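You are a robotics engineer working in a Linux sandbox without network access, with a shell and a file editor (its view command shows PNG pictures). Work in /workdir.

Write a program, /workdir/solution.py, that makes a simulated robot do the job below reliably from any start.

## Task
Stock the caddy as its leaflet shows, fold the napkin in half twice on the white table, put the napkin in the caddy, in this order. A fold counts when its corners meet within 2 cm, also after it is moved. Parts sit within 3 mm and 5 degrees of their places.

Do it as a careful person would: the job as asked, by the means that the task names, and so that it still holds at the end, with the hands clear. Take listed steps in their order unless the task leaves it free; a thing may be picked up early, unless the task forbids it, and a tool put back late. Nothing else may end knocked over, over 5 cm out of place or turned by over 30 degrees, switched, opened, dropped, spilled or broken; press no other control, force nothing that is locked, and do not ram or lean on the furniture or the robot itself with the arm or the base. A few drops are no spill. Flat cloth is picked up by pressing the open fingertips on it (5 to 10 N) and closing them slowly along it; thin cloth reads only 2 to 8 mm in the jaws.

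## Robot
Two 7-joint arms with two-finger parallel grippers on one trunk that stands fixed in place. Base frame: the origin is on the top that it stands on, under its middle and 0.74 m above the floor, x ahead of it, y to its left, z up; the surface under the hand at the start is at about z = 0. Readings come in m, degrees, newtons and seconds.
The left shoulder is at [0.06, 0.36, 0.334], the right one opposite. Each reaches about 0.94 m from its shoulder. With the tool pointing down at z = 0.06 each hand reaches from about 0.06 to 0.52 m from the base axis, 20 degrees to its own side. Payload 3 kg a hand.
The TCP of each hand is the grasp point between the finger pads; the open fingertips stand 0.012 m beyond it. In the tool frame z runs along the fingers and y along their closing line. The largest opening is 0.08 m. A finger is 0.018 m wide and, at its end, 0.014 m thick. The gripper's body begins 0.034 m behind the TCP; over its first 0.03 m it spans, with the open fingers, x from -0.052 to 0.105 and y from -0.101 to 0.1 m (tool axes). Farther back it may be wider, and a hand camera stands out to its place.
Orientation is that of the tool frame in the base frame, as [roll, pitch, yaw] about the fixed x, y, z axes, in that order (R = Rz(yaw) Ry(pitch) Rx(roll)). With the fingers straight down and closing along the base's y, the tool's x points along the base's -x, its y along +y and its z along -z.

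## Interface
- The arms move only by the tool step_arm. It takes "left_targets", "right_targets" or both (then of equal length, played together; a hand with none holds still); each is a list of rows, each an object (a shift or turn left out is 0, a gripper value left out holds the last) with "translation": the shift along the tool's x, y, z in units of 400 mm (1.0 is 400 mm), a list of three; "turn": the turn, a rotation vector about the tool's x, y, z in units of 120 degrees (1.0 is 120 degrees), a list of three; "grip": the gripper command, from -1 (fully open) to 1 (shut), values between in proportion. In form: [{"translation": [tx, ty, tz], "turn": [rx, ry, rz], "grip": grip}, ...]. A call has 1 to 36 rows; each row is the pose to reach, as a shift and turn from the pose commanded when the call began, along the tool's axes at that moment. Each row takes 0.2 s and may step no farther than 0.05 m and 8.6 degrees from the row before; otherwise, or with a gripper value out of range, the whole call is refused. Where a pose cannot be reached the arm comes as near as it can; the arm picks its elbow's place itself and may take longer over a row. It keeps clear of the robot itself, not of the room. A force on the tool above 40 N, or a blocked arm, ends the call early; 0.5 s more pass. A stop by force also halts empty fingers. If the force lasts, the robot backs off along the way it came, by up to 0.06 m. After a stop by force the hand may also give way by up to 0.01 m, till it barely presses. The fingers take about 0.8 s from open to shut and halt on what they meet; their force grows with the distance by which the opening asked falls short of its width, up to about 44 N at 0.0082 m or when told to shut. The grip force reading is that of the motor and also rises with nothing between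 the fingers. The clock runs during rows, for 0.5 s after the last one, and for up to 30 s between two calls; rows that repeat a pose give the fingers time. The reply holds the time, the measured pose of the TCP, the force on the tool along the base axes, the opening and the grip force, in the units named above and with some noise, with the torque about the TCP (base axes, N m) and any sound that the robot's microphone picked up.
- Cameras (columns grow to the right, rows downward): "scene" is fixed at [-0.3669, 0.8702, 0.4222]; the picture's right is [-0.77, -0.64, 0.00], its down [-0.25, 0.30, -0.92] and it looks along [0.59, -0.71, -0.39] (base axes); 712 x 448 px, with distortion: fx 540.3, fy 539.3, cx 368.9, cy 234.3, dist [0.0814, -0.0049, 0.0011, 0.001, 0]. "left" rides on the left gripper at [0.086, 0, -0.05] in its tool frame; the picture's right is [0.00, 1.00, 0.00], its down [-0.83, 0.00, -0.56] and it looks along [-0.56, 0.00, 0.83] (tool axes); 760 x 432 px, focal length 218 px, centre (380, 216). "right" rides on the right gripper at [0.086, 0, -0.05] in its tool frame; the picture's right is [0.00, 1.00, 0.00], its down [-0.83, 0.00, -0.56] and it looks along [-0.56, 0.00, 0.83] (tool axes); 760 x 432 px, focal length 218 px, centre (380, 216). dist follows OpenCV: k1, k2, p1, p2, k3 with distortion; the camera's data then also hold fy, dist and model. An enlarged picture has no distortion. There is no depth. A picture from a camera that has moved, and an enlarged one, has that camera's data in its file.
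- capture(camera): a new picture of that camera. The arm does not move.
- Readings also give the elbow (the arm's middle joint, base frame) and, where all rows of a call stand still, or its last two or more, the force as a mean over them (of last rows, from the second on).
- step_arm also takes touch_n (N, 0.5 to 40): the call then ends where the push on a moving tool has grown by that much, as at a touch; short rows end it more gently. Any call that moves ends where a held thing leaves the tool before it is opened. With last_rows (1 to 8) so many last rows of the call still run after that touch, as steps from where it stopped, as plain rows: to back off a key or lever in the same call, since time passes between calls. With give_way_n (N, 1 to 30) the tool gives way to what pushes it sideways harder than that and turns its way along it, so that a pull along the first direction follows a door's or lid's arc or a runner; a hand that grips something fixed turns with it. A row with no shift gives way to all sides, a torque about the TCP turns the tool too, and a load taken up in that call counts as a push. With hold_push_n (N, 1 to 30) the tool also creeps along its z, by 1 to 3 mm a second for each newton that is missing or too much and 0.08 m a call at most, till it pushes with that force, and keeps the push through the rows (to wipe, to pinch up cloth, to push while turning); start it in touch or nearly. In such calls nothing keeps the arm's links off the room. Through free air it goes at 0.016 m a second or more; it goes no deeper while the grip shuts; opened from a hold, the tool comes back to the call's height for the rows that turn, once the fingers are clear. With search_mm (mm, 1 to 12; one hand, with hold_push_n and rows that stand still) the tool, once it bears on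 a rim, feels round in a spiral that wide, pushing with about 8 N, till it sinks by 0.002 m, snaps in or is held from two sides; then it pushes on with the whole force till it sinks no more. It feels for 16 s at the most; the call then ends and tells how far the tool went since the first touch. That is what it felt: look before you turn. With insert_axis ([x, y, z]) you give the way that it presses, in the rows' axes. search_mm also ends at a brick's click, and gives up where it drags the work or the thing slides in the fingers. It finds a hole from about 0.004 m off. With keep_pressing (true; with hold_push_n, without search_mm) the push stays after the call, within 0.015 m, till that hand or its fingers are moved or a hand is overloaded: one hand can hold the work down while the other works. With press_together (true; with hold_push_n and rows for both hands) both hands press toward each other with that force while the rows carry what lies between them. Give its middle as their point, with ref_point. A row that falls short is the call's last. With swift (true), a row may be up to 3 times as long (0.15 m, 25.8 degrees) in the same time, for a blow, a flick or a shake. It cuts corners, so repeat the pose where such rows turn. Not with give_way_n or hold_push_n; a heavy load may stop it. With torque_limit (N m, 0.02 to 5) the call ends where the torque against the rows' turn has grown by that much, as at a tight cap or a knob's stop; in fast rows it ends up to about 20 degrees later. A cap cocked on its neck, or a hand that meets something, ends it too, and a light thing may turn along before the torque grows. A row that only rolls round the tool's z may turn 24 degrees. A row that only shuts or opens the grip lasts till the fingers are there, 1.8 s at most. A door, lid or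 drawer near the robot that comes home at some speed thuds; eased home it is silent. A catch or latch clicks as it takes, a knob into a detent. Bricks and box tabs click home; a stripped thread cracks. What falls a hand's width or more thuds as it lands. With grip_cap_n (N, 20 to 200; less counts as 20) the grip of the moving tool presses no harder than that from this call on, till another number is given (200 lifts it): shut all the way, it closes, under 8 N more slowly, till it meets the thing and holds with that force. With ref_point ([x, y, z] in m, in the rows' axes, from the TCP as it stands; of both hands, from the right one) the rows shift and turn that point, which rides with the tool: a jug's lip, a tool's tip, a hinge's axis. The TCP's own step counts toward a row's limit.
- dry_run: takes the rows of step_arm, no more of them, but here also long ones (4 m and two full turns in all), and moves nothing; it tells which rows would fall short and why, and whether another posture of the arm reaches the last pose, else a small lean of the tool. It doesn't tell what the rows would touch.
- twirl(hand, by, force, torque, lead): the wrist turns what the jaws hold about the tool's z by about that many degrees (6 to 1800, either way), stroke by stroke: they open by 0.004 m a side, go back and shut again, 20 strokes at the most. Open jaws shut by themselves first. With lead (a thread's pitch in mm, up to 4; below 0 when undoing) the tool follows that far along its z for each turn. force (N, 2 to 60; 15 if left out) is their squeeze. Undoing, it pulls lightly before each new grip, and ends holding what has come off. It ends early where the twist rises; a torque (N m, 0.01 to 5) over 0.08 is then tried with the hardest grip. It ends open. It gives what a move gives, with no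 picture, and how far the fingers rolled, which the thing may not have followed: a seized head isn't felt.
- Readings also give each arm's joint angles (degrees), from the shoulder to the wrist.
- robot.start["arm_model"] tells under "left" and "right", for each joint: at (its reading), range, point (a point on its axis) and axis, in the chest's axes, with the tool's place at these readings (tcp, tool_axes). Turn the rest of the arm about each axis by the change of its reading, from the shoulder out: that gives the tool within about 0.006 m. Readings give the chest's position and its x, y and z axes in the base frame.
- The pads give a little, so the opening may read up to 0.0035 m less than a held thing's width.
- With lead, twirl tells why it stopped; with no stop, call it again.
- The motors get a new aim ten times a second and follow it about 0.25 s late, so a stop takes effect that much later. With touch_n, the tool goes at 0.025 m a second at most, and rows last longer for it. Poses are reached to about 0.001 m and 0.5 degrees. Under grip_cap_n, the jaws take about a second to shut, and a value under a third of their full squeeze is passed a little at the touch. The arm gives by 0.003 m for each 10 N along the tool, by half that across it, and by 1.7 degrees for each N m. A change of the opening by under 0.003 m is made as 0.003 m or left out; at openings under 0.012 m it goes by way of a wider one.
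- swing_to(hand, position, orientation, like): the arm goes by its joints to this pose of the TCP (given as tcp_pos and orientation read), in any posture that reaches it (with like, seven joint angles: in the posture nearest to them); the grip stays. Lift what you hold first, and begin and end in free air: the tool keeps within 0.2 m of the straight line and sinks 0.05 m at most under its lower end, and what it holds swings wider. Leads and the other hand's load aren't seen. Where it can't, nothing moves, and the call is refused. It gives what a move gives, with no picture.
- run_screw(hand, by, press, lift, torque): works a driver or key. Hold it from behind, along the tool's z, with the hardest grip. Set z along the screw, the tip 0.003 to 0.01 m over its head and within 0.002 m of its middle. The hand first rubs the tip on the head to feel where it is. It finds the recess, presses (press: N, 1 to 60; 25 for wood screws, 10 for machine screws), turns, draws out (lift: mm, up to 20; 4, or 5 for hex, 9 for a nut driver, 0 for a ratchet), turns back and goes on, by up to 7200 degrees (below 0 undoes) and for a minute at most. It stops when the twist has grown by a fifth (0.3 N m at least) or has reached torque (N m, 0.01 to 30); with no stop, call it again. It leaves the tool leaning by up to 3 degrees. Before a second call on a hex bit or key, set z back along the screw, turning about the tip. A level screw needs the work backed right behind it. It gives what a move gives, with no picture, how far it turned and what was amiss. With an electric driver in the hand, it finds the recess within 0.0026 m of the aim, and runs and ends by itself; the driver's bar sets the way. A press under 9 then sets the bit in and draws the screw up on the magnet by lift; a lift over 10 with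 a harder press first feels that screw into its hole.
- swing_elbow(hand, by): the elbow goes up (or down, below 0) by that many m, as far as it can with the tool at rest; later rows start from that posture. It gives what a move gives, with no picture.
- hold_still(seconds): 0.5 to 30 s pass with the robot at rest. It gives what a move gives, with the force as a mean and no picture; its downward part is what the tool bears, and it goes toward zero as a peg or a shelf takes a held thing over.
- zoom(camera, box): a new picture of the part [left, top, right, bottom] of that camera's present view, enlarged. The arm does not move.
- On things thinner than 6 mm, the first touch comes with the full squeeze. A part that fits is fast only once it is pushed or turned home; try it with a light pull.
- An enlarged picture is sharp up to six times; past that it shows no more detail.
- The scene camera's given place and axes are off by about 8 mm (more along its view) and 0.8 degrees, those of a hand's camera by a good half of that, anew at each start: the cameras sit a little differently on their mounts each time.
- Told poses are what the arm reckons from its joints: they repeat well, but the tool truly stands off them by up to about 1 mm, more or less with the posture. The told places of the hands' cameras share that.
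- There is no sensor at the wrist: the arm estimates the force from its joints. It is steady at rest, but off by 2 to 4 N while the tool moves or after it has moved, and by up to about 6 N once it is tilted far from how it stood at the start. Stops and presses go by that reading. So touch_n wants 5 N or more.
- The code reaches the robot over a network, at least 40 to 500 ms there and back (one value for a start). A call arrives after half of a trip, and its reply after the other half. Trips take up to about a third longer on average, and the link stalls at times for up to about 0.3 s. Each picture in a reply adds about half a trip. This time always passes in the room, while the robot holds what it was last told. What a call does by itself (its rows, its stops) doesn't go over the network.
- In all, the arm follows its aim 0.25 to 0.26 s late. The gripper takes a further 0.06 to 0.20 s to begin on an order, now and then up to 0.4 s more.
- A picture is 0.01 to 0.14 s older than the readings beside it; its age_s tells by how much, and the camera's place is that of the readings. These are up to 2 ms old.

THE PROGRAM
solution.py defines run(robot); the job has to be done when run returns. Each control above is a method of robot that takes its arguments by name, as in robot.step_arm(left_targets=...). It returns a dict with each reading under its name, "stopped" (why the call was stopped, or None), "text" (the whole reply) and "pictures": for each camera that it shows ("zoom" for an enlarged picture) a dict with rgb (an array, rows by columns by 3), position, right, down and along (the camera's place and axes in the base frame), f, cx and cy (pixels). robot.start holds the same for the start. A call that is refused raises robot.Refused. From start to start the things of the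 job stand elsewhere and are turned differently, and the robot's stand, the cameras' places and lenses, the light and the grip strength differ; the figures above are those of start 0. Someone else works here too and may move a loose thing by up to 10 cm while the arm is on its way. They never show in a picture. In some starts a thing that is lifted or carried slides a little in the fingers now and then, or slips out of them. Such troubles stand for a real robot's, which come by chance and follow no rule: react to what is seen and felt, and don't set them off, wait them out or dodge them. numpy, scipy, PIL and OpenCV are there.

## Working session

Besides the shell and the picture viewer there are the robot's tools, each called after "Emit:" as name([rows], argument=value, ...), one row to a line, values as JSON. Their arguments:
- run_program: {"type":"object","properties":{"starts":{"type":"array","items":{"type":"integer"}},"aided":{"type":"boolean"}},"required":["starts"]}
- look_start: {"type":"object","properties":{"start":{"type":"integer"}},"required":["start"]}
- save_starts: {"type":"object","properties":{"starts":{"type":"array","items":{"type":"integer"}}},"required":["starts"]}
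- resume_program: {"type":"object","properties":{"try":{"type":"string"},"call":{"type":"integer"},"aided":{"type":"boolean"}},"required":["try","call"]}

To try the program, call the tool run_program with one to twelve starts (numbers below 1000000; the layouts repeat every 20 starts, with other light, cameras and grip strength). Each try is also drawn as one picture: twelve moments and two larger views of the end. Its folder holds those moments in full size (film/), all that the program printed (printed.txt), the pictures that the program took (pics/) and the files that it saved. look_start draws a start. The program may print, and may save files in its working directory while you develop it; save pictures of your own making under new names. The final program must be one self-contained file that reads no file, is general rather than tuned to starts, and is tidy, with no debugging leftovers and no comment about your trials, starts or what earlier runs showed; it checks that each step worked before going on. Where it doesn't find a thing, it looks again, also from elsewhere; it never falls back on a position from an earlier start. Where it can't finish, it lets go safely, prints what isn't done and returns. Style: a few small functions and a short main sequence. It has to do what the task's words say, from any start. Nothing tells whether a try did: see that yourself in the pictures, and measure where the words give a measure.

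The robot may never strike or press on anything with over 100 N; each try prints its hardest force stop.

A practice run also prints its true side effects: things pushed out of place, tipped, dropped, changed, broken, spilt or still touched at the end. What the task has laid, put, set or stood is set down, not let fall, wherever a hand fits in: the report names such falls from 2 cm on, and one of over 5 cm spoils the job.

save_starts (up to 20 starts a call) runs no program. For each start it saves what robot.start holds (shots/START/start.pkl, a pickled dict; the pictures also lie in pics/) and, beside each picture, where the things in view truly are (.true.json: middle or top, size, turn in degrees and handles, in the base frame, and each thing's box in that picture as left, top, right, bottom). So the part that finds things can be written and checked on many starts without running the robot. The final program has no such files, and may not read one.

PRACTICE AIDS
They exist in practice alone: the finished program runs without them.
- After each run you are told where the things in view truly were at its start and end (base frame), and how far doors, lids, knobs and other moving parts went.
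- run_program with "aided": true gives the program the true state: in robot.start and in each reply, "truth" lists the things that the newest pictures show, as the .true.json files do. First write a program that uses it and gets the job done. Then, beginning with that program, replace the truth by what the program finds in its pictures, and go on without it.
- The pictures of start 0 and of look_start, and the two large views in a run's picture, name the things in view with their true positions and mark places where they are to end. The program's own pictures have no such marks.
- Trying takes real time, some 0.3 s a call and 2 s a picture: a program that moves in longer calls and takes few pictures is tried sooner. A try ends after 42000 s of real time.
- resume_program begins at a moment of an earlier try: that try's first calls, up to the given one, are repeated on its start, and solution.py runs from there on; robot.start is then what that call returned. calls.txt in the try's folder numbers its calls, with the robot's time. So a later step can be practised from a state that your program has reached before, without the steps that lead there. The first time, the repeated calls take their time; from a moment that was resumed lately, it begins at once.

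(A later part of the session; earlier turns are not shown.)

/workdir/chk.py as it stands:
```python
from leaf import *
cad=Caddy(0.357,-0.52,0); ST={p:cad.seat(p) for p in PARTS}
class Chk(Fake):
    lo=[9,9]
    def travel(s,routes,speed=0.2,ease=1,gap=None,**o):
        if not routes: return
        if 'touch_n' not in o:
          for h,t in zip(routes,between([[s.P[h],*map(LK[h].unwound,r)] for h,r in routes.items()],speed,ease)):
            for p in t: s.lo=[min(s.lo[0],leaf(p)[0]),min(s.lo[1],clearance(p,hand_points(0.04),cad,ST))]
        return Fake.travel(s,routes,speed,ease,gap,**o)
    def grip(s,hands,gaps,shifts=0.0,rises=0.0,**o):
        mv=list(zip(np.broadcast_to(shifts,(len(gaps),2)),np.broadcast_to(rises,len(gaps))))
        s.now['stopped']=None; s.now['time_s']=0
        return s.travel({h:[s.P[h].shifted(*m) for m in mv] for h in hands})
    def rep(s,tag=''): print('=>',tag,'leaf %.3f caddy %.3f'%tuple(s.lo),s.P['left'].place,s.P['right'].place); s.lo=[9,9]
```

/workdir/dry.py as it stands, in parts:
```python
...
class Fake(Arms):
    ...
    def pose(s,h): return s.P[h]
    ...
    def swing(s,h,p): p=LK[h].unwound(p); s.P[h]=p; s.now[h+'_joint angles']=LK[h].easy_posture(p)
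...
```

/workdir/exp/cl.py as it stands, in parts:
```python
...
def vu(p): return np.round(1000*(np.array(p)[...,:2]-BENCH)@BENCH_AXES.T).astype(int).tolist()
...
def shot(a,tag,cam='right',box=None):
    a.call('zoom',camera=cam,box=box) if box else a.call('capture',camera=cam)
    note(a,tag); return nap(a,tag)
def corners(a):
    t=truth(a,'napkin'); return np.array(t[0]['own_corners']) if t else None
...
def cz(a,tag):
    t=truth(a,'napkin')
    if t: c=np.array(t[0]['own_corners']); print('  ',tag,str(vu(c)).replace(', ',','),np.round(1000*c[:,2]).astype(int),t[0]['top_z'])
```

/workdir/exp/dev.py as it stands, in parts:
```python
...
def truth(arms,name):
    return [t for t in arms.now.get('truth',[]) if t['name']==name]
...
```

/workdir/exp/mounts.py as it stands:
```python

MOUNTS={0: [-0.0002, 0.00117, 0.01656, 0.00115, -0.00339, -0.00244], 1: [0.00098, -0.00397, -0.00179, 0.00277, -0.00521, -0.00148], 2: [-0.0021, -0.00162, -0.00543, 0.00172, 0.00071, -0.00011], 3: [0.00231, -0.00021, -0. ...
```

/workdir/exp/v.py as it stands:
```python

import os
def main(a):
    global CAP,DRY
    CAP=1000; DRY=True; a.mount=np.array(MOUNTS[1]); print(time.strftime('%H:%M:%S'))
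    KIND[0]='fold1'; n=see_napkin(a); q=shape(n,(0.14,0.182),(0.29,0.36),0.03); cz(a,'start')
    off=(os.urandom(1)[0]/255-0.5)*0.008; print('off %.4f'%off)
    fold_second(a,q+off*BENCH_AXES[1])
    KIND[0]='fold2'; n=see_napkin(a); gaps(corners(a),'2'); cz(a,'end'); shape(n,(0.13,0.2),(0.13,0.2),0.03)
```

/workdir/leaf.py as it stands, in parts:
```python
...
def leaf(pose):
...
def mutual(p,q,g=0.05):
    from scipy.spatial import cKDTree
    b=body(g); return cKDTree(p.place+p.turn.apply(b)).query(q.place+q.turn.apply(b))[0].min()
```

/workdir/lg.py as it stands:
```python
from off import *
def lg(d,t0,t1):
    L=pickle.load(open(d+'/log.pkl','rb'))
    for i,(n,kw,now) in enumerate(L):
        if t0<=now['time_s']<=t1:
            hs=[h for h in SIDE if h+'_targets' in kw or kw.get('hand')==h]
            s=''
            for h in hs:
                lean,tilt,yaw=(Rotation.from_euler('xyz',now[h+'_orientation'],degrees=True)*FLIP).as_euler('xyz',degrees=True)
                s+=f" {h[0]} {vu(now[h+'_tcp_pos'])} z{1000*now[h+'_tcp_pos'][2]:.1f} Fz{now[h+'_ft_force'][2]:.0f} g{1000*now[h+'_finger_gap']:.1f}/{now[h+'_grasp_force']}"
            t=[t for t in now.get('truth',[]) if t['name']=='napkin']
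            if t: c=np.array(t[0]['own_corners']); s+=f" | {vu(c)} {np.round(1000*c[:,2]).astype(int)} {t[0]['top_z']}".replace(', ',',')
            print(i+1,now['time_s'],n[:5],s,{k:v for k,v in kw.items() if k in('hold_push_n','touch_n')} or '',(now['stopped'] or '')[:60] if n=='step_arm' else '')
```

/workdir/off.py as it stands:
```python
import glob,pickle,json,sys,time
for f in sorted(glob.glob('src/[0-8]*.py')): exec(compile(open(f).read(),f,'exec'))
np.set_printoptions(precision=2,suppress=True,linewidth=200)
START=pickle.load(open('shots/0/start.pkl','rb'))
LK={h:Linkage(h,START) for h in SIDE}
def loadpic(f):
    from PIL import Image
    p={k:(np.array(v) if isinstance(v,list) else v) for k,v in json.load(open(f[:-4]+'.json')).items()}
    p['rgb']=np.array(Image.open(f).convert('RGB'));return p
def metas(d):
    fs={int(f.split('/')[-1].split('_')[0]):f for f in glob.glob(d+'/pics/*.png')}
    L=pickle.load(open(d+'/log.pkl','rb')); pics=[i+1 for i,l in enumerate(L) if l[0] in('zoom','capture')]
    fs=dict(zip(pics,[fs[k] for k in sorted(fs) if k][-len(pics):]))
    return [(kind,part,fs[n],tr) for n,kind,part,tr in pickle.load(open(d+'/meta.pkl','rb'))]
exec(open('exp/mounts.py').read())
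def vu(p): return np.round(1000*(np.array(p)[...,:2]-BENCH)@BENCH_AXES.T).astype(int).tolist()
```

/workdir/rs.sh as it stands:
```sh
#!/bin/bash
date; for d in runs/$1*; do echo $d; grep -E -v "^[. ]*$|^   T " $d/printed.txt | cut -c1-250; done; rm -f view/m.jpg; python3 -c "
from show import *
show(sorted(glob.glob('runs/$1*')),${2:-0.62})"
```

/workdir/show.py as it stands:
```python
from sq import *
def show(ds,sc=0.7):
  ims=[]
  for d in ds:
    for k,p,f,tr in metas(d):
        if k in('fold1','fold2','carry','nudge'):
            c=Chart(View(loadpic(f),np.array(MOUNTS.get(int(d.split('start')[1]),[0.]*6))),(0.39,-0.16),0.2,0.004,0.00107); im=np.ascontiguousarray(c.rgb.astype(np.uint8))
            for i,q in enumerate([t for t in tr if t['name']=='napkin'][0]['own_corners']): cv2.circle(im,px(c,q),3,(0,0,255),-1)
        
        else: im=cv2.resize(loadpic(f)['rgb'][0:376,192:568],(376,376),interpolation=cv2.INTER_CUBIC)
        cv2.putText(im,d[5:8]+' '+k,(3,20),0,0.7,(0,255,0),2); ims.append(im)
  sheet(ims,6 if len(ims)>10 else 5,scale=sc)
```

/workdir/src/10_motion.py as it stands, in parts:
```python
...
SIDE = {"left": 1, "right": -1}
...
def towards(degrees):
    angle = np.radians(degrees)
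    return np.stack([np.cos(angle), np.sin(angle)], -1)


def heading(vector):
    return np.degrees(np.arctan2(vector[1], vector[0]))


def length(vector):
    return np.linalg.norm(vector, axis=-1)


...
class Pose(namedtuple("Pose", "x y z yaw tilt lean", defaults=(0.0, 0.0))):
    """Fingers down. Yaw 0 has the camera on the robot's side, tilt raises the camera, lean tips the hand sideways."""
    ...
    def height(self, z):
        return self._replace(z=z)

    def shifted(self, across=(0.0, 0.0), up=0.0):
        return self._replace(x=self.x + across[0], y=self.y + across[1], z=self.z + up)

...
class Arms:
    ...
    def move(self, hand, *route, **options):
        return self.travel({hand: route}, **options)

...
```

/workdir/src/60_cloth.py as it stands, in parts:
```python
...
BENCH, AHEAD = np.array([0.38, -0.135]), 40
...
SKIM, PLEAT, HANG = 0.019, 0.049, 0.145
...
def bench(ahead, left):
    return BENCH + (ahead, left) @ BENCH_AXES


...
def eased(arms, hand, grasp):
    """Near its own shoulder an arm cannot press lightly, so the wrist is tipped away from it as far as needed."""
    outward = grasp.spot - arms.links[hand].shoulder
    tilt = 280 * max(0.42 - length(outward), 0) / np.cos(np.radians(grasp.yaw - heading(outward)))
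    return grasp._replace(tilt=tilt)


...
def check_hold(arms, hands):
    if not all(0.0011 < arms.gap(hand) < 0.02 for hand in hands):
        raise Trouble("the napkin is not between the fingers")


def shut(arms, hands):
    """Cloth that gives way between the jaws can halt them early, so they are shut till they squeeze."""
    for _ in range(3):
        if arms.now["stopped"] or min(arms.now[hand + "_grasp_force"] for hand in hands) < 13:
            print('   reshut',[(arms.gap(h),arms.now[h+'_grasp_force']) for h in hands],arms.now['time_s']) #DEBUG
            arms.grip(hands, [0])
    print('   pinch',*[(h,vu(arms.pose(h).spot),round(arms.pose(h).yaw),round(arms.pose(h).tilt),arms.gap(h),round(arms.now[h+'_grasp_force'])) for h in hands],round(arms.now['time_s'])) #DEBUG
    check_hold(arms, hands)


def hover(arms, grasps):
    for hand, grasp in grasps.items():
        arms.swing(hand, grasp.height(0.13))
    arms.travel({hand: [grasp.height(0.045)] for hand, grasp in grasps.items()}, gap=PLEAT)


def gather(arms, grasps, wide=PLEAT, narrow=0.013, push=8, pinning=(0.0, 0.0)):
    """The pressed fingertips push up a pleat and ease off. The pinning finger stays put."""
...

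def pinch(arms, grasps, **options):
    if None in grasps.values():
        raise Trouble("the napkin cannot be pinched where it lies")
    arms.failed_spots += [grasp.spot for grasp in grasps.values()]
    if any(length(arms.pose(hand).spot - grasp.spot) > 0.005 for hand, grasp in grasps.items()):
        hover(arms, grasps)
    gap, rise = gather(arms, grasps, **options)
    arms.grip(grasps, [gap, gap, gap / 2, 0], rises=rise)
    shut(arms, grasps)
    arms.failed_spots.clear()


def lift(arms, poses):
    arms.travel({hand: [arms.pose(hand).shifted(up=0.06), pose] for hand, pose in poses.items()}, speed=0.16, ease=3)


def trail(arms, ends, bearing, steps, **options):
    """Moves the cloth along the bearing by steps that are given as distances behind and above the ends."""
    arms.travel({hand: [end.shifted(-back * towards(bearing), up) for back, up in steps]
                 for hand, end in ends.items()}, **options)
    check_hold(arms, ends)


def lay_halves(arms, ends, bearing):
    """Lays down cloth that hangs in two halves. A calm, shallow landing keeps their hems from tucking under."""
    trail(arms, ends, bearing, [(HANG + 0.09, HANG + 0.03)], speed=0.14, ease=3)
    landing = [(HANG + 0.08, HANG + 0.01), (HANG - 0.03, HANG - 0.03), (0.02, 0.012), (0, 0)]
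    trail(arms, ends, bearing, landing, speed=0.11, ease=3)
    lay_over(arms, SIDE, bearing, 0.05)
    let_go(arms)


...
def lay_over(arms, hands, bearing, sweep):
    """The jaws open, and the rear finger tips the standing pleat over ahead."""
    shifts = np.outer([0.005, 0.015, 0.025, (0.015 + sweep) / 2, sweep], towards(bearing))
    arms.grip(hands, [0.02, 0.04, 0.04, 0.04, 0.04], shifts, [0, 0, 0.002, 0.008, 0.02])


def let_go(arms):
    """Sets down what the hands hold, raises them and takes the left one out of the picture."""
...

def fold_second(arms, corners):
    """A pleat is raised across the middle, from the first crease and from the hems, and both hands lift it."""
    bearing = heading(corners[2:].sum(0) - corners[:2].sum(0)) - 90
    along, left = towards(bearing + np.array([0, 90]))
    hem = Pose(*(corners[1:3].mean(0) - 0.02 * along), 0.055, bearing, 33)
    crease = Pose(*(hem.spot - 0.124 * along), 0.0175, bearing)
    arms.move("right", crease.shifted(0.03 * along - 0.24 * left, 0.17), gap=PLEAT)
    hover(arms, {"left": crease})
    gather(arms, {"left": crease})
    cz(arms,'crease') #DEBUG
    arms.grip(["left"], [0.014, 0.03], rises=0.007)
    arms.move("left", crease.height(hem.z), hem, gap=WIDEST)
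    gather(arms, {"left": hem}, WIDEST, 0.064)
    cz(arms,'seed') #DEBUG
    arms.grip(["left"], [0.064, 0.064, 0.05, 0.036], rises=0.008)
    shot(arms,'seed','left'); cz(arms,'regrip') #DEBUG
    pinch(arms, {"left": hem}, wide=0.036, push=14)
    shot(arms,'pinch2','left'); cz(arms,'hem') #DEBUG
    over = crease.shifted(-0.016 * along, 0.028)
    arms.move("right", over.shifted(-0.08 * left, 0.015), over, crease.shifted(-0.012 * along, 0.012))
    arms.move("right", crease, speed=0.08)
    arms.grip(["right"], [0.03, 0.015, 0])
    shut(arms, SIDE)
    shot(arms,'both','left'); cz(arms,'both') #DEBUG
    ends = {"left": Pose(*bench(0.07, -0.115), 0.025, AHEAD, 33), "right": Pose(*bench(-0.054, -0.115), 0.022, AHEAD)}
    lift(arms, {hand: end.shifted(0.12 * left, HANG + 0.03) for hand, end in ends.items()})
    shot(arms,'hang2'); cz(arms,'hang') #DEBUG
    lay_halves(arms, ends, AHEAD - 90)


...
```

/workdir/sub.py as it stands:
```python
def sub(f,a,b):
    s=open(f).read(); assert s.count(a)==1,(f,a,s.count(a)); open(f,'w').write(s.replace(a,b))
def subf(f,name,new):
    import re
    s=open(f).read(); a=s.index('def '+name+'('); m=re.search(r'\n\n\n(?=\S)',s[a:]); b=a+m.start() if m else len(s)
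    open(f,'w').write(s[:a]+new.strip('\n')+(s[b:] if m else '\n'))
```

View /workdir/view/m.jpg

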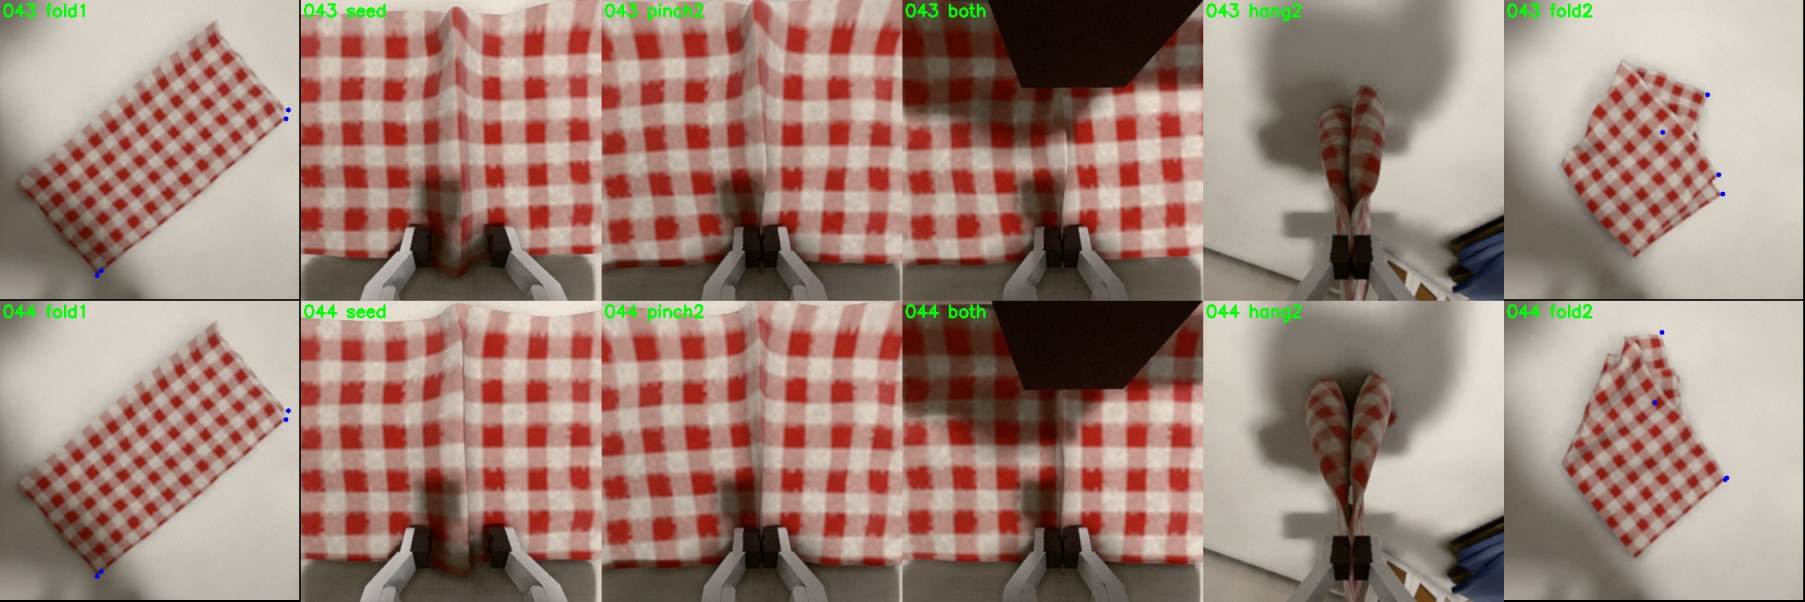

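```bash
cd /workdir; python3 - <<'EOF'
from lg import *
for d in sorted(glob.glob('runs/03[2-8]*')+glob.glob('runs/04[1-4]*')):
    L=pickle.load(open(d+'/log.pkl','rb'))
    for i,(n,kw,now) in enumerate(L):
        if 'left_targets' in kw and (kw.get('hold_push_n') in (12,14,22) or 'hold_push_n' in kw and d[5:7]=='04'):
            def C(k):
                t=[t for t in L[k][2].get('truth',[]) if t['name']=='napkin']
                return np.array(vu(np.array(t[0]['own_corners']))) if t else None
            c1,c2=C(i-1),C(i); dd=(c2-c1)[:,1]
            g=[round(40*(1-x['grip']),1) for x in kw['left_targets']]
            print(d[5:],i+1,'push',kw['hold_push_n'],'g',g[0],g[-1],now['left_finger_gap'],now['left_grasp_force'],'z',L[i-1][2]['left_tcp_pos'][2],now['left_tcp_pos'][2],'F',L[i-1][2]['left_ft_force'][2],now['left_ft_force'],'T',now['left_torque'],'dt %.1f'%(now['time_s']-L[i-1][2]['time_s']),dd,'z+',L[min(i+1,len(L)-1)][2]['left_tcp_pos'][2])
EOF
```

```text
032_start9 8 push 22 g 50.0 12.0 0.0108 0.1 z 0.0217 0.0178 F 0.4 [-1.1, 1.4, 1.5] T [-0.05, -0.17, 0.29] dt 4.4 [ 20  14 -26 -26] z+ 0.0178
032_start9 17 push 12 g 50.0 12.0 0.0112 3.7 z 0.0218 0.0173 F 0.3 [-0.4, 1.9, 12.8] T [0.05, 0.09, 0.39] dt 4.3 [ 19  17 -25 -26] z+ 0.0173
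032_start9 26 push 22 g 60.0 22.0 0.0213 4.3 z 0.0231 0.0173 F 1.6 [-2.4, 3.4, 22.2] T [0.25, -0.04, 0.3] dt 4.2 [ 17  17 -22 -23] z+ 0.0173
032_start9 35 push 12 g 60.0 22.0 0.0218 1.4 z 0.0225 0.0174 F 0.5 [0.9, 1.0, 9.5] T [-0.15, -0.05, 0.13] dt 4.3 [ 19  18 -23 -24] z+ 0.0174
033_start9 8 push 14 g 49.0 13.0 0.0119 2.1 z 0.0218 0.0171 F -0.2 [-2.0, 1.7, 14.2] T [0.01, -0.11, 0.4] dt 4.1 [ 21  13 -26 -26] z+ 0.0184
035_start10 60 push 14 g 49.0 13.0 0.013 1.5 z 0.0223 0.0158 F -0.6 [1.6, 1.9, 12.2] T [0.12, 0.23, 0.1] dt 5.7 [  0  19 -22  -1] z+ 0.0158
035_start4 60 push 14 g 49.0 13.0 0.013 3.4 z 0.0233 0.0167 F 1.4 [-0.3, 0.3, 13.0] T [0.07, -0.01, 0.17] dt 3.8 [ 19 -18 -21  21] z+ 0.0174
035_start5 84 push 14 g 49.0 13.0 0.0115 1.6 z 0.0225 0.0166 F 0.5 [2.2, -1.9, 12.2] T [-0.03, 0.01, -0.03] dt 5.6 [ 20 -23 -25  19] z+ 0.0172
035_start8 74 push 14 g 49.0 13.0 0.0112 0.5 z 0.0234 0.0172 F 0.6 [-3.2, 2.0, 2.6] T [0.08, -0.35, -0.05] dt 4.0 [ 19 -27 -21   9] z+ 0.0188
037_start4 22 push 14 g 49.0 13.0 0.0132 3.0 z 0.022 0.0169 F 0.7 [-1.1, 1.2, 15.1] T [0.27, 0.1, 0.0] dt 5.5 [ 12 -15 -17  15] z+ 0.0172
038_start1 90 push 14 g 49.0 13.0 0.0126 2.7 z 0.0222 0.0167 F -1.4 [-1.7, -1.2, 15.3] T [0.37, 0.05, -0.12] dt 5.8 [ 16 -21 -20  16] z+ 0.0174
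038_start12 218 push 14 g 49.0 13.0 0.0117 0.2 z 0.0223 0.0176 F 1.7 [-0.8, -0.8, 0.8] T [0.17, 0.05, -0.06] dt 4.7 [ 15 -17  -9   6] z+ 0.0181
038_start13 236 push 14 g 49.0 13.0 0.0122 3.2 z 0.0224 0.0163 F 4.5 [-2.1, 0.1, 14.7] T [0.5, -0.22, 0.06] dt 4.0 [  5  -7 -18  16] z+ 0.0174
042_start1 7 push 8 g 80.0 46.0 0.0456 1.2 z 0.0197 0.0138 F 1.9 [-2.5, 0.4, 9.4] T [0.24, -0.05, 0.09] dt 5.6 [ 16 -17 -16  15] z+ 0.0217
042_start1 10 push 8 g 80.0 42.0 0.0414 1.2 z 0.0198 0.0139 F -0.1 [-1.5, 0.6, 8.4] T [0.18, -0.02, 0.03] dt 4.6 [ 17 -19 -20  17] z+ 0.022
043_start1 7 push 8 g 49.0 13.0 0.012 1.1 z 0.0198 0.0137 F 1.1 [-1.3, 0.2, 7.4] T [0.21, -0.01, 0.12] dt 5.6 [ 4 -6 -5  2] z+ 0.0178
043_start1 11 push 8 g 80.0 64.0 0.0624 0.5 z 0.0218 0.0169 F -0.6 [-2.5, 1.1, 9.2] T [0.31, 0.12, 0.2] dt 2.9 [ 8 -8 -8  7] z+ 0.0222
043_start1 15 push 14 g 36.0 13.0 0.0123 2.7 z 0.0222 0.0167 F -0.5 [-2.8, -1.0, 13.5] T [0.27, -0.14, 0.01] dt 3.3 [11 -9  1  2] z+ 0.0172
044_start1 7 push 8 g 49.0 13.0 0.0123 2.4 z 0.0195 0.0141 F 2.5 [-1.3, 0.2, 8.0] T [0.23, -0.14, 0.02] dt 3.9 [ 5 -6 -3  2] z+ 0.0177
044_start1 11 push 8 g 80.0 64.0 0.063 1.2 z 0.022 0.0169 F -0.6 [-1.9, 1.5, 8.3] T [0.12, 0.16, 0.18] dt 2.8 [ 6 -9 -8  6] z+ 0.0216
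044_start1 15 push 14 g 36.0 13.0 0.0114 0.4 z 0.0226 0.017 F -1.1 [-0.4, 0.1, 3.8] T [0.27, 0.02, 0.11] dt 3.1 [ 8 -9  0 -1] z+ 0.0184
```

```bash
cd /workdir
grep -h "GAPS 2" runs/03[3-8]*/printed.txt; python3 - <<'EOF'
from sub import *
subf('src/60_cloth.py','fold_second','''
def fold_second(arms, corners):
    """A ridge is raised across the middle, from the first crease and from the hems, and both hands lift it."""
    bearing = heading(corners[2:].sum(0) - corners[:2].sum(0)) - 90
    along, left = towards(bearing + np.array([0, 90]))
    hem = Pose(*(corners[1:3].mean(0) - 0.016 * along), 0.05, bearing, 33)
    crease = Pose(*(hem.spot - 0.13 * along), 0.033, bearing)
    pinch(arms, {"right": eased(arms, "right", crease)}, wide=0.044, narrow=0.015)
    cz(arms,'crease') #DEBUG
    arms.move("right", crease)
    shot(arms,'raised'); cz(arms,'raised') #DEBUG
    arms.swing("left", hem.shifted(0.15 * left, 0.08))
    arms.move("left", hem.shifted(0.08 * left), hem, gap=0.074)
    shot(arms,'over','left') #DEBUG
    gap, rise = gather(arms, {"left": hem}, 0.074, 0.036)
    shot(arms,'stroke','left'); cz(arms,'stroke') #DEBUG
    arms.grip(["left"], [gap, gap, gap / 2, 0], rises=rise)
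    shut(arms, SIDE)
    shot(arms,'both','left'); cz(arms,'both') #DEBUG
    ends = {"left": Pose(*bench(0.07, -0.115), 0.025, AHEAD, 33), "right": Pose(*bench(-0.06, -0.115), 0.033, AHEAD)}
    lift(arms, {hand: end.shifted(0.12 * left, HANG + 0.03) for hand, end in ends.items()})
    shot(arms,'hang2'); cz(arms,'hang') #DEBUG
    if truth(arms,'napkin') and np.array(truth(arms,'napkin')[0]['own_corners'])[:,2].min()<0.004 and DRY: raise RuntimeError('dropped') #DEBUG
    lay_halves(arms, ends, AHEAD - 90, HANG - 0.012)
''')
subf('src/60_cloth.py','lay_halves','''
def lay_halves(arms, ends, bearing, hang=HANG):
    """Lays down cloth that hangs in two halves. A calm, shallow landing keeps their hems from tucking under."""
    trail(arms, ends, bearing, [(hang + 0.09, hang + 0.03)], speed=0.14, ease=3)
    landing = [(hang + 0.08, hang + 0.01), (hang - 0.03, hang - 0.03), (0.02, 0.012), (0, 0)]
    trail(arms, ends, bearing, landing, speed=0.11, ease=3)
    cz(arms,'landed') #DEBUG
    lay_over(arms, SIDE, bearing, 0.05)
    let_go(arms)
''')
sub('src/60_cloth.py','''def hover(arms, grasps):
    for hand, grasp in grasps.items():
        arms.swing(hand, grasp.height(0.13))
    arms.travel({hand: [grasp.height(0.045)] for hand, grasp in grasps.items()}, gap=PLEAT)


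''','')
sub('src/60_cloth.py','''    if any(length(arms.pose(hand).spot - grasp.spot) > 0.005 for hand, grasp in grasps.items()):
        hover(arms, grasps)
    gap, rise = gather(arms, grasps, **options)''','''    for hand, grasp in grasps.items():
        arms.swing(hand, grasp.height(0.13))
    arms.travel({hand: [grasp.height(0.045)] for hand, grasp in grasps.items()}, gap=wide)
    gap, rise = gather(arms, grasps, wide, **options)''')
sub('src/60_cloth.py','def pinch(arms, grasps, **options):','def pinch(arms, grasps, wide=PLEAT, **options):')
sub('exp/v.py',"off=(os.urandom(1)[0]/255-0.5)*0.008; print('off %.4f'%off)","off=0")
EOF
python3 - <<'EOF'
from chk import *
for zr in (0.0175,0.033,0.045):
  for zl in (0.018,0.05):
    print(zr,zl,'%.3f %.3f'%(mutual(Pose(*bench(0.06,0),zl,40,33),Pose(*bench(-0.07,0),zr,40)),mutual(Pose(*bench(0.06,0),zl,40,33),Pose(*bench(-0.064,0),zr,40))))
print(leaf(Pose(*bench(0.065,0.06),0.05,40,33)),leaf(Pose(*bench(0.065,-0.02),0.017,40,33)),leaf(Pose(*bench(0.065,0.13),0.13,40,33)))
EOF
./build.sh exp/mounts.py exp/cl.py exp/v.py
```

```text
   GAPS 2 {'03': 76, '12': 24}
   GAPS 2 {'01': 12, '02': 7, '03': 66, '12': 15, '13': 62, '23': 67}
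   GAPS 2 {'01': 7, '02': 44, '03': 29, '12': 37, '13': 32, '23': 61}
   GAPS 2 {'01': 2, '02': 112, '12': 110}
   GAPS 2 {'01': 9, '02': 76, '03': 87, '12': 84, '13': 96, '23': 28}
   GAPS 2 {'01': 32, '02': 76, '03': 82, '12': 89, '13': 100, '23': 20}
0.0175 0.018 0.017 0.011
0.0175 0.05 0.020 0.015
0.033 0.018 0.008 0.003
0.033 0.05 0.018 0.012
0.045 0.018 0.008 0.003
0.045 0.05 0.017 0.012
(np.float64(0.08004168939043152), 12, np.float64(0.11859483813912064)) (np.float64(0.0407280622648803), 12, np.float64(0.08710630731949578)) (np.float64(0.14014843195278626), 12, np.float64(0.17918611729339964))
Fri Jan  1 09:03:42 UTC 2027
```

Emit:
resume_program(try="038_start1", call=79, aided=true)

```text
start 1: the program ran to its end; ended at 225 s after 30 calls; force stops 0; side effects: none; picture: runs/045_start1/film.png
truly, at the start (base frame, m): white salt shaker middle [0.402, -0.447, 0.04], turned 90.0 degrees; black pepper shaker middle [0.402, -0.52, 0.04], turned 90.0 degrees; hot sauce bottle middle [0.402, -0.593, 0.064], turned -90.0 degrees; honey pot middle [0.328, -0.56, 0.031], turned 90.0 degrees; honey pot lid middle [0.328, -0.48, 0.021], turned 90.0 degrees; steel shaker cap middle [0.254, -0.447, 0.014], turned 90.0 degrees; steel shaker cap middle [0.254, -0.52, 0.014], turned 90.0 degrees; black sauce cap middle [0.254, -0.593, 0.015], turned 90.0 degrees; napkin middle [0.411, -0.239, 0.024], its own corners [[0.364, -0.354, 0.004], [0.411, -0.261, 0.001], [0.502, -0.132, 0.001], [0.342, -0.228, 0.006]], 22% lying open; white table top [0.365, -0.085, 0.0], turned -90.0 degrees; caddy top [0.328, -0.52, 0.006], turned -90.0 degrees; wooden table caddy middle [0.357, -0.52, 0.011], turned -90.0 degrees; leaflet middle [0.632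, 0.268, 0.133], turned -95.0 degrees
truly, at the end (base frame, m): white salt shaker middle [0.402, -0.447, 0.04], turned 90.0 degrees; black pepper shaker middle [0.402, -0.52, 0.04], turned 90.0 degrees; hot sauce bottle middle [0.402, -0.593, 0.064], turned -90.0 degrees; honey pot middle [0.328, -0.56, 0.031], turned 90.0 degrees; honey pot lid middle [0.328, -0.48, 0.021], turned 90.0 degrees; steel shaker cap middle [0.254, -0.447, 0.014], turned 90.0 degrees; steel shaker cap middle [0.254, -0.52, 0.014], turned 90.0 degrees; black sauce cap middle [0.254, -0.593, 0.015], turned 90.0 degrees; napkin middle [0.42, -0.174, 0.006], its own corners [[0.447, -0.071, 0.001], [0.44, -0.069, 0.004], [0.401, -0.052, 0.001], [0.432, -0.076, 0.001]], 28% lying open; white table top [0.365, -0.085, 0.0], turned -90.0 degrees; caddy top [0.328, -0.52, 0.006], turned -90.0 degrees; blue shorts middle [0.334, 0.352, 0.04], its own corners (two of the hem, then the upper outer ends) [[0.391, 0.168, 0.034], [0.407, 0.186, 0.042], [0.487, 0.3, 0.033], [0.487, 0.289, 0.042]], the middle of its top edge [0.495, 0.48, 0.048], 33% lying open; folded beige shorts middle [0.346, 0.325, 0.024], turned -89.0 degrees; folded grey shorts middle [0.338, 0.322, 0.008], turned -91.0 degrees; leaflet middle [0.632, 0.268, 0.133], turned -95.0 degrees; wooden table caddy middle [0.357, -0.52, 0.011], turned -90.0 degrees
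```

```bash
cd /workdir && ./rs.sh 045 0.8
```

```text
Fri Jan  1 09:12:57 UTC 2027
runs/045_start1
09:04:07
   shape [164, 335, 164, 338] [1, 2, 9, 1] 7 dg -9
   start [[75,-188],[76,141],[70,150],[74,-180]] [2 3 1 1] 0.017
   reshut [(0.0066, 6.7)] 185.7
   reshut [(0.0066, 6.8)] 186.7
   reshut [(0.0066, 6.9)] 187.6
   pinch ('right', [-66, -19], 39, 26, 0.0066, 7) 188
   crease [[55,-187],[63,136],[60,147],[58,-182]] [1 3 1 1] 0.017
   raised [[55,-187],[63,136],[59,148],[57,-181]] [1 3 1 1] 0.036
   stroke [[71,-168],[78,116],[75,129],[73,-162]] [1 3 1 1] 0.036
   pinch ('left', [62, -21], 39, 33, 0.003, 19) ('right', [-68, -19], 39, 0, 0.0021, 24) 206
   both [[85,-152],[85,103],[78,127],[83,-148]] [2 2 1 1] 0.037
   hang [[91,-4],[87,20],[68,13],[85,5]] [54 58 16 54] 0.216
   landed [[92,6],[88,12],[69,50],[78,12]] [1 4 1 1] 0.042
   GAPS 2 {'01': 7, '02': 49, '03': 15, '12': 42, '13': 11, '23': 39}
   end [[92,6],[88,12],[69,50],[78,12]] [1 4 1 1] 0.024
   shape [162, 198, 174, 168] [6, 2, 26, 1] 24 dg -14
real 505.68655252456665 09:12:33
```

View /workdir/view/m.jpg

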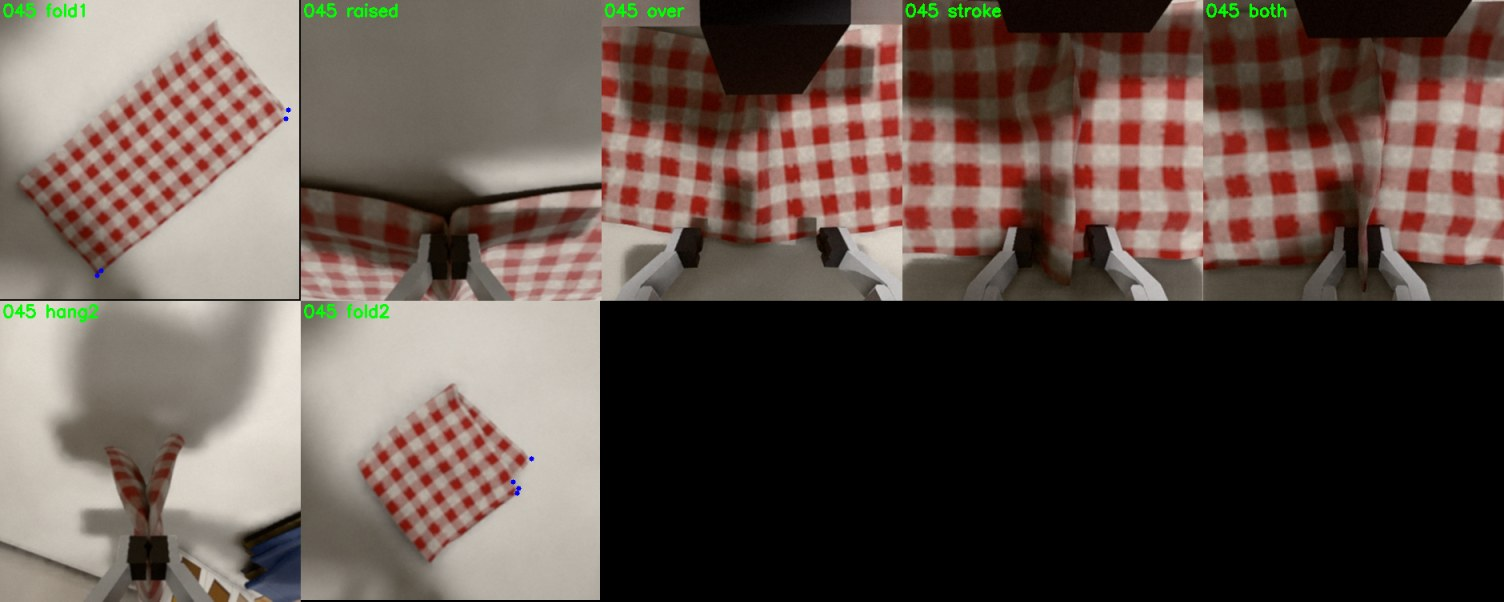

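```bash
cd /workdir; rm -f view/m.jpg; python3 - <<'EOF'
from off import *
T=[]
for d,k,box in(('045','stroke',(280,250,480,432)),('043','seed',(280,250,480,432)),('045','hang2',(280,180,480,362)),('044','seed',(280,250,480,432))):
    f=[m[2] for m in metas(f'runs/{d}_start1') if m[0]==k][0]
    im=cv2.imread(f)[box[1]:box[3],box[0]:box[2]]
    T.append(cv2.convertScaleAbs(cv2.resize(im,None,fx=2.3,fy=2.3,interpolation=cv2.INTER_CUBIC),alpha=1.5))
cv2.imwrite('view/m.jpg',np.hstack(T))
EOF
```

```text
(no output)
```

View /workdir/view/m.jpg

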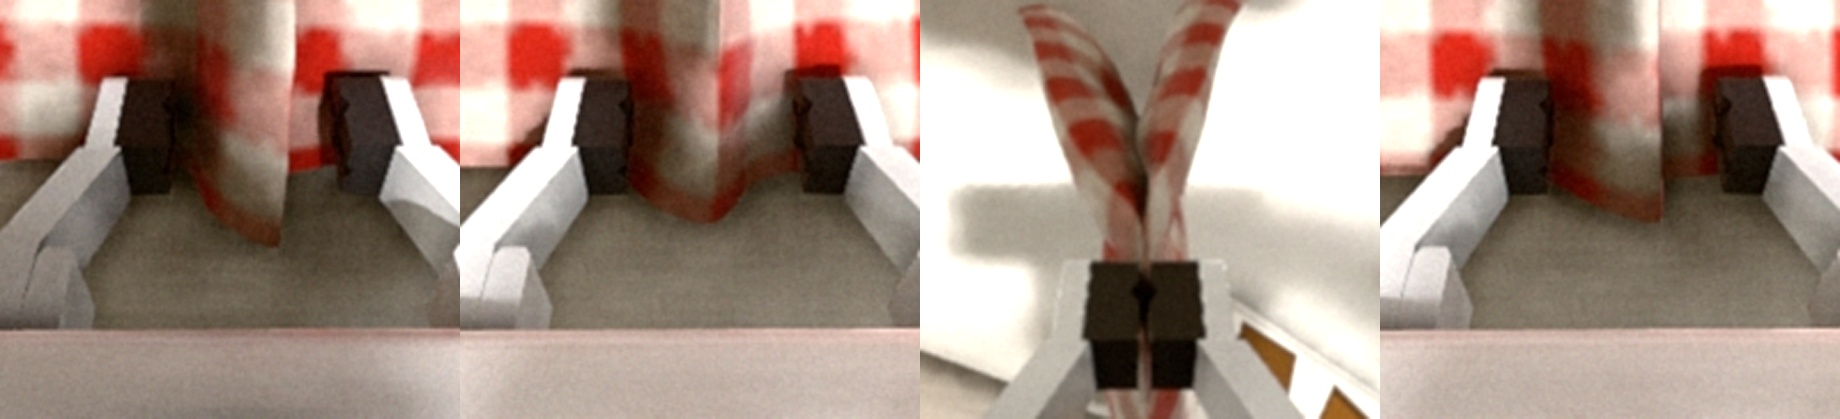

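```bash
cd /workdir; python3 - <<'EOF'
from sub import *
f='src/60_cloth.py'
subf(f,'shut','''
def shut(arms, hands):
    """Cloth that gives way between the jaws can halt them early, so they bite again till they squeeze."""
    for _ in range(3):
        loose = [hand for hand in hands if arms.now[hand + "_grasp_force"] < 13 or arms.gap(hand) > 0.006]
        if loose:
            print('   reshut',[(h,arms.gap(h),arms.now[h+'_grasp_force']) for h in loose]) #DEBUG
            arms.grip(loose, [max(map(arms.gap, loose)) + 0.008])
            arms.grip(loose, [0])
    print('   pinch',*[(h,vu(arms.pose(h).spot),round(arms.pose(h).yaw),round(arms.pose(h).tilt),arms.gap(h),round(arms.now[h+'_grasp_force'])) for h in hands],round(arms.now['time_s'])) #DEBUG
    check_hold(arms, hands)
''')
sub(f,"0.016 * along), 0.05, bearing, 33)","0.018 * along), 0.05, bearing, 33)")
sub(f,"0.13 * along), 0.033, bearing)","0.126 * along), 0.02, bearing)")
sub(f,", wide=0.044, narrow=0.015)",")")
sub(f,"0.074, 0.036)","0.054, 0.017, 14)")
sub(f,"gap=0.074","gap=0.054")
sub(f,"    shut(arms, SIDE)\n",'    shut(arms, ["left"])\n')
sub(f,"bench(-0.06, -0.115), 0.033","bench(-0.056, -0.115), 0.023")
sub(f,", HANG - 0.012)",")")
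sub(f,"    shot(arms,'raised'); cz","    cz")
sub(f,"    shot(arms,'over','left') #DEBUG\n","")
EOF
./build.sh exp/mounts.py exp/cl.py exp/v.py
```

```text
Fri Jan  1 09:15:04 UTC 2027
```

Emit:
resume_program(try="038_start1", call=79, aided=true)

```text
start 1: the program ran to its end; ended at 214 s after 25 calls; force stops 0; side effects: none; picture: runs/046_start1/film.png
truly, at the start (base frame, m): white salt shaker middle [0.402, -0.447, 0.04], turned 90.0 degrees; black pepper shaker middle [0.402, -0.52, 0.04], turned 90.0 degrees; hot sauce bottle middle [0.402, -0.593, 0.064], turned -90.0 degrees; honey pot middle [0.328, -0.56, 0.031], turned 90.0 degrees; honey pot lid middle [0.328, -0.48, 0.021], turned 90.0 degrees; steel shaker cap middle [0.254, -0.447, 0.014], turned 90.0 degrees; steel shaker cap middle [0.254, -0.52, 0.014], turned 90.0 degrees; black sauce cap middle [0.254, -0.593, 0.015], turned 90.0 degrees; napkin middle [0.411, -0.239, 0.024], its own corners [[0.364, -0.354, 0.004], [0.411, -0.261, 0.001], [0.502, -0.132, 0.001], [0.342, -0.228, 0.006]], 22% lying open; white table top [0.365, -0.085, 0.0], turned -90.0 degrees; caddy top [0.328, -0.52, 0.006], turned -90.0 degrees; wooden table caddy middle [0.357, -0.52, 0.011], turned -90.0 degrees; leaflet middle [0.632, 0.268, 0.133], turned -95.0 degrees
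truly, at the end (base frame, m): white salt shaker middle [0.402, -0.447, 0.04], turned 90.0 degrees; black pepper shaker middle [0.402, -0.52, 0.04], turned 90.0 degrees; hot sauce bottle middle [0.402, -0.593, 0.064], turned -90.0 degrees; honey pot middle [0.328, -0.56, 0.031], turned 90.0 degrees; honey pot lid middle [0.328, -0.48, 0.021], turned 90.0 degrees; steel shaker cap middle [0.254, -0.447, 0.014], turned 90.0 degrees; steel shaker cap middle [0.254, -0.52, 0.014], turned 90.0 degrees; black sauce cap middle [0.254, -0.593, 0.015], turned 90.0 degrees; napkin middle [0.425, -0.175, 0.006], its own corners [[0.453, -0.081, 0.001], [0.443, -0.069, 0.004], [0.428, -0.056, 0.001], [0.426, -0.07, 0.001]], 27% lying open; white table top [0.365, -0.085, 0.0], turned -90.0 degrees; caddy top [0.328, -0.52, 0.006], turned -90.0 degrees; blue shorts middle [0.334, 0.352, 0.04], its own corners (two of the hem, then the upper outer ends) [[0.391, 0.168, 0.034], [0.407, 0.186, 0.042], [0.487, 0.3, 0.033], [0.487, 0.289, 0.042]], the middle of its top edge [0.495, 0.48, 0.048], 33% lying open; folded beige shorts middle [0.346, 0.325, 0.024], turned -89.0 degrees; folded grey shorts middle [0.338, 0.322, 0.008], turned -91.0 degrees; leaflet middle [0.632, 0.268, 0.133], turned -95.0 degrees; wooden table caddy middle [0.357, -0.52, 0.011], turned -90.0 degrees
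```

```bash
cd /workdir && ./rs.sh 046 0.8
```

```text
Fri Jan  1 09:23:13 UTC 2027
runs/046_start1
09:15:29
   shape [164, 335, 164, 338] [1, 2, 9, 1] 7 dg -9
   start [[75,-188],[76,141],[70,150],[74,-180]] [2 3 1 1] 0.017
   pinch ('right', [-65, -20], 40, 26, 0.0018, 24) 183
   crease [[61,-181],[61,134],[56,150],[63,-178]] [1 3 1 1] 0.02
   raised [[60,-181],[61,135],[57,151],[62,-178]] [1 3 1 1] 0.03
   stroke [[76,-164],[78,115],[76,132],[74,-165]] [1 3 1 1] 0.032
   pinch ('left', [62, -22], 39, 33, 0.003, 23) 196
   both [[83,-155],[83,102],[81,124],[77,-162]] [2 3 1 1] 0.034
   hang [[80,3],[80,8],[74,-1],[77,-2]] [52 54 33 37] 0.215
   landed [[91,-6],[92,9],[90,29],[78,20]] [1 4 1 1] 0.044
   GAPS 2 {'01': 15, '02': 35, '03': 29, '12': 20, '13': 17, '23': 14}
   end [[91,-6],[91,10],[88,30],[77,20]] [1 4 1 1] 0.033
   shape [164, 173, 165, 166] [3, 2, 9, 1] 7 dg -8
real 435.34439873695374 09:22:44
```

View /workdir/view/m.jpg

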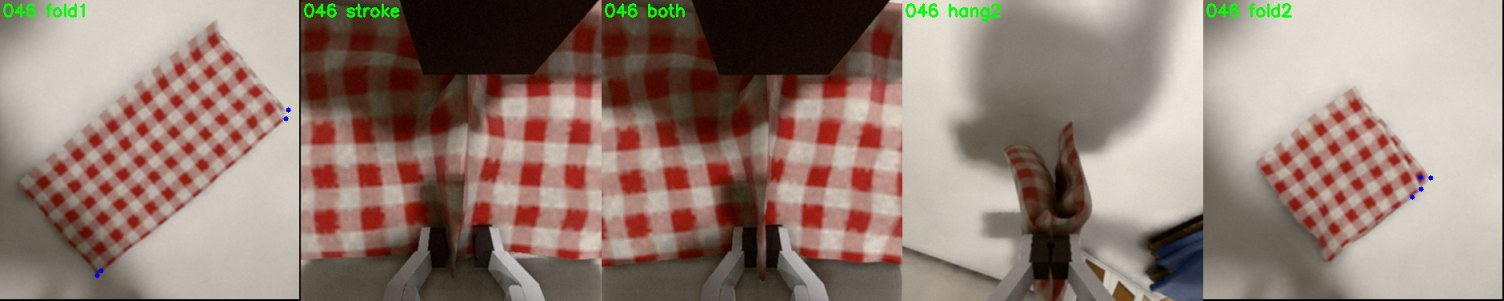

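```bash
cd /workdir; python3 - <<'EOF'
from sub import *
f='src/60_cloth.py'
subf(f,'fold_second','''
def fold_second(arms, corners):
    """A ridge is raised across the middle, from the first crease and from the hems, and both hands lift it."""
    bearing = heading(corners[2:].sum(0) - corners[:2].sum(0)) - 90
    along, left = towards(bearing + np.array([0, 90]))
    hem = Pose(*(corners[1:3].mean(0) - 0.018 * along), 0.045, bearing, 33)
    crease = Pose(*(hem.spot - 0.13 * along), 0.017, bearing)
    arms.move("right", crease.shifted(0.03 * along - 0.24 * left, 0.17), gap=0.04)
    arms.swing("left", crease.height(0.13))
    arms.move("left", crease.height(hem.z), gap=PLEAT)
    gather(arms, {"left": crease}, PLEAT, 0.029)
    cz(arms,'crease') #DEBUG
    arms.move("left", crease.height(hem.z), hem, gap=0.052)
    shot(arms,'over','left') #DEBUG
    gap, rise = gather(arms, {"left": hem}, 0.052, 0.013, 14)
    cz(arms,'stroke') #DEBUG
    arms.grip(["left"], [gap, gap, gap / 2, 0], rises=rise)
    shut(arms, ["left"])
    shot(arms,'pinch2','left'); cz(arms,'hem') #DEBUG
    over = crease.shifted(-0.016 * along, 0.028)
    arms.move("right", over.shifted(-0.08 * left, 0.015), over, crease.shifted(-0.008 * along, 0.012))
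    arms.move("right", crease, speed=0.08)
    arms.grip(["right"], [0.03, 0.015, 0])
    shut(arms, ["right"])
    shot(arms,'both','left'); cz(arms,'both') #DEBUG
    ends = {"left": Pose(*bench(0.07, -0.115), 0.023, AHEAD, 33), "right": Pose(*bench(-0.06, -0.115), 0.02, AHEAD)}
    lift(arms, {hand: end.shifted(0.12 * left, HANG + 0.03) for hand, end in ends.items()})
    shot(arms,'hang2'); cz(arms,'hang') #DEBUG
    if truth(arms,'napkin') and np.array(truth(arms,'napkin')[0]['own_corners'])[:,2].min()<0.004 and DRY: raise RuntimeError('dropped') #DEBUG
    lay_halves(arms, ends, AHEAD - 90)
''')
EOF
./build.sh exp/mounts.py exp/cl.py exp/v.py
```

```text
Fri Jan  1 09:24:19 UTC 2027
```

Emit:
resume_program(try="038_start1", call=79, aided=true)

```text
start 1: the program ran to its end; ended at 203 s after 19 calls; force stops 0; side effects: tc napkin is still touched; picture: runs/047_start1/film.png
truly, at the start (base frame, m): white salt shaker middle [0.402, -0.447, 0.04], turned 90.0 degrees; black pepper shaker middle [0.402, -0.52, 0.04], turned 90.0 degrees; hot sauce bottle middle [0.402, -0.593, 0.064], turned -90.0 degrees; honey pot middle [0.328, -0.56, 0.031], turned 90.0 degrees; honey pot lid middle [0.328, -0.48, 0.021], turned 90.0 degrees; steel shaker cap middle [0.254, -0.447, 0.014], turned 90.0 degrees; steel shaker cap middle [0.254, -0.52, 0.014], turned 90.0 degrees; black sauce cap middle [0.254, -0.593, 0.015], turned 90.0 degrees; napkin middle [0.411, -0.239, 0.024], its own corners [[0.364, -0.354, 0.004], [0.411, -0.261, 0.001], [0.502, -0.132, 0.001], [0.342, -0.228, 0.006]], 22% lying open; white table top [0.365, -0.085, 0.0], turned -90.0 degrees; caddy top [0.328, -0.52, 0.006], turned -90.0 degrees; wooden table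 caddy middle [0.357, -0.52, 0.011], turned -90.0 degrees; leaflet middle [0.632, 0.268, 0.133], turned -95.0 degrees
truly, at the end (base frame, m): white salt shaker middle [0.402, -0.447, 0.04], turned 90.0 degrees; black pepper shaker middle [0.402, -0.52, 0.04], turned 90.0 degrees; hot sauce bottle middle [0.402, -0.593, 0.064], turned -90.0 degrees; honey pot middle [0.328, -0.56, 0.031], turned 90.0 degrees; honey pot lid middle [0.328, -0.48, 0.021], turned 90.0 degrees; steel shaker cap middle [0.254, -0.447, 0.014], turned 90.0 degrees; steel shaker cap middle [0.254, -0.52, 0.014], turned 90.0 degrees; black sauce cap middle [0.254, -0.593, 0.015], turned 90.0 degrees; napkin middle [0.371, -0.138, 0.101], its own corners [[0.437, -0.081, 0.035], [0.429, -0.072, 0.035], [0.382, -0.101, 0.001], [0.397, -0.154, 0.001]], 9% lying open; white table top [0.365, -0.085, 0.0], turned -90.0 degrees; caddy top [0.328, -0.52, 0.006], turned -90.0 degrees; wooden table caddy middle [0.357, -0.52, 0.011], turned -90.0 degrees; leaflet middle [0.632, 0.268, 0.133], turned -95.0 degrees
```

```bash
cd /workdir && ./rs.sh 047 0.8
```

```text
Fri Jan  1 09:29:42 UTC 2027
runs/047_start1
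09:24:35
   shape [164, 335, 165, 338] [1, 2, 9, 1] 7 dg -8
   start [[75,-188],[76,141],[70,150],[74,-180]] [2 3 1 1] 0.017
   crease [[67,-186],[68,139],[62,147],[67,-178]] [2 3 1 1] 0.014
   stroke [[86,-167],[86,116],[73,138],[74,-173]] [1 2 1 1] 0.019
   pinch ('left', [61, -21], 39, 33, 0.0021, 24) 194
   hem [[86,-166],[86,118],[73,140],[74,-173]] [1 2 1 1] 0.018
   pinch ('right', [-70, -19], 39, 0, 0.0027, 24) 201
   both [[74,-167],[75,120],[61,141],[63,-173]] [1 2 1 1] 0.022
   hang [[77,7],[78,17],[23,25],[1,-25]] [35 35  1  1] 0.198
EXC RuntimeError('dropped') [('run', 1041), ('main', 1101), ('fold_second', 990)]
real 256.4470944404602 09:28:51
```

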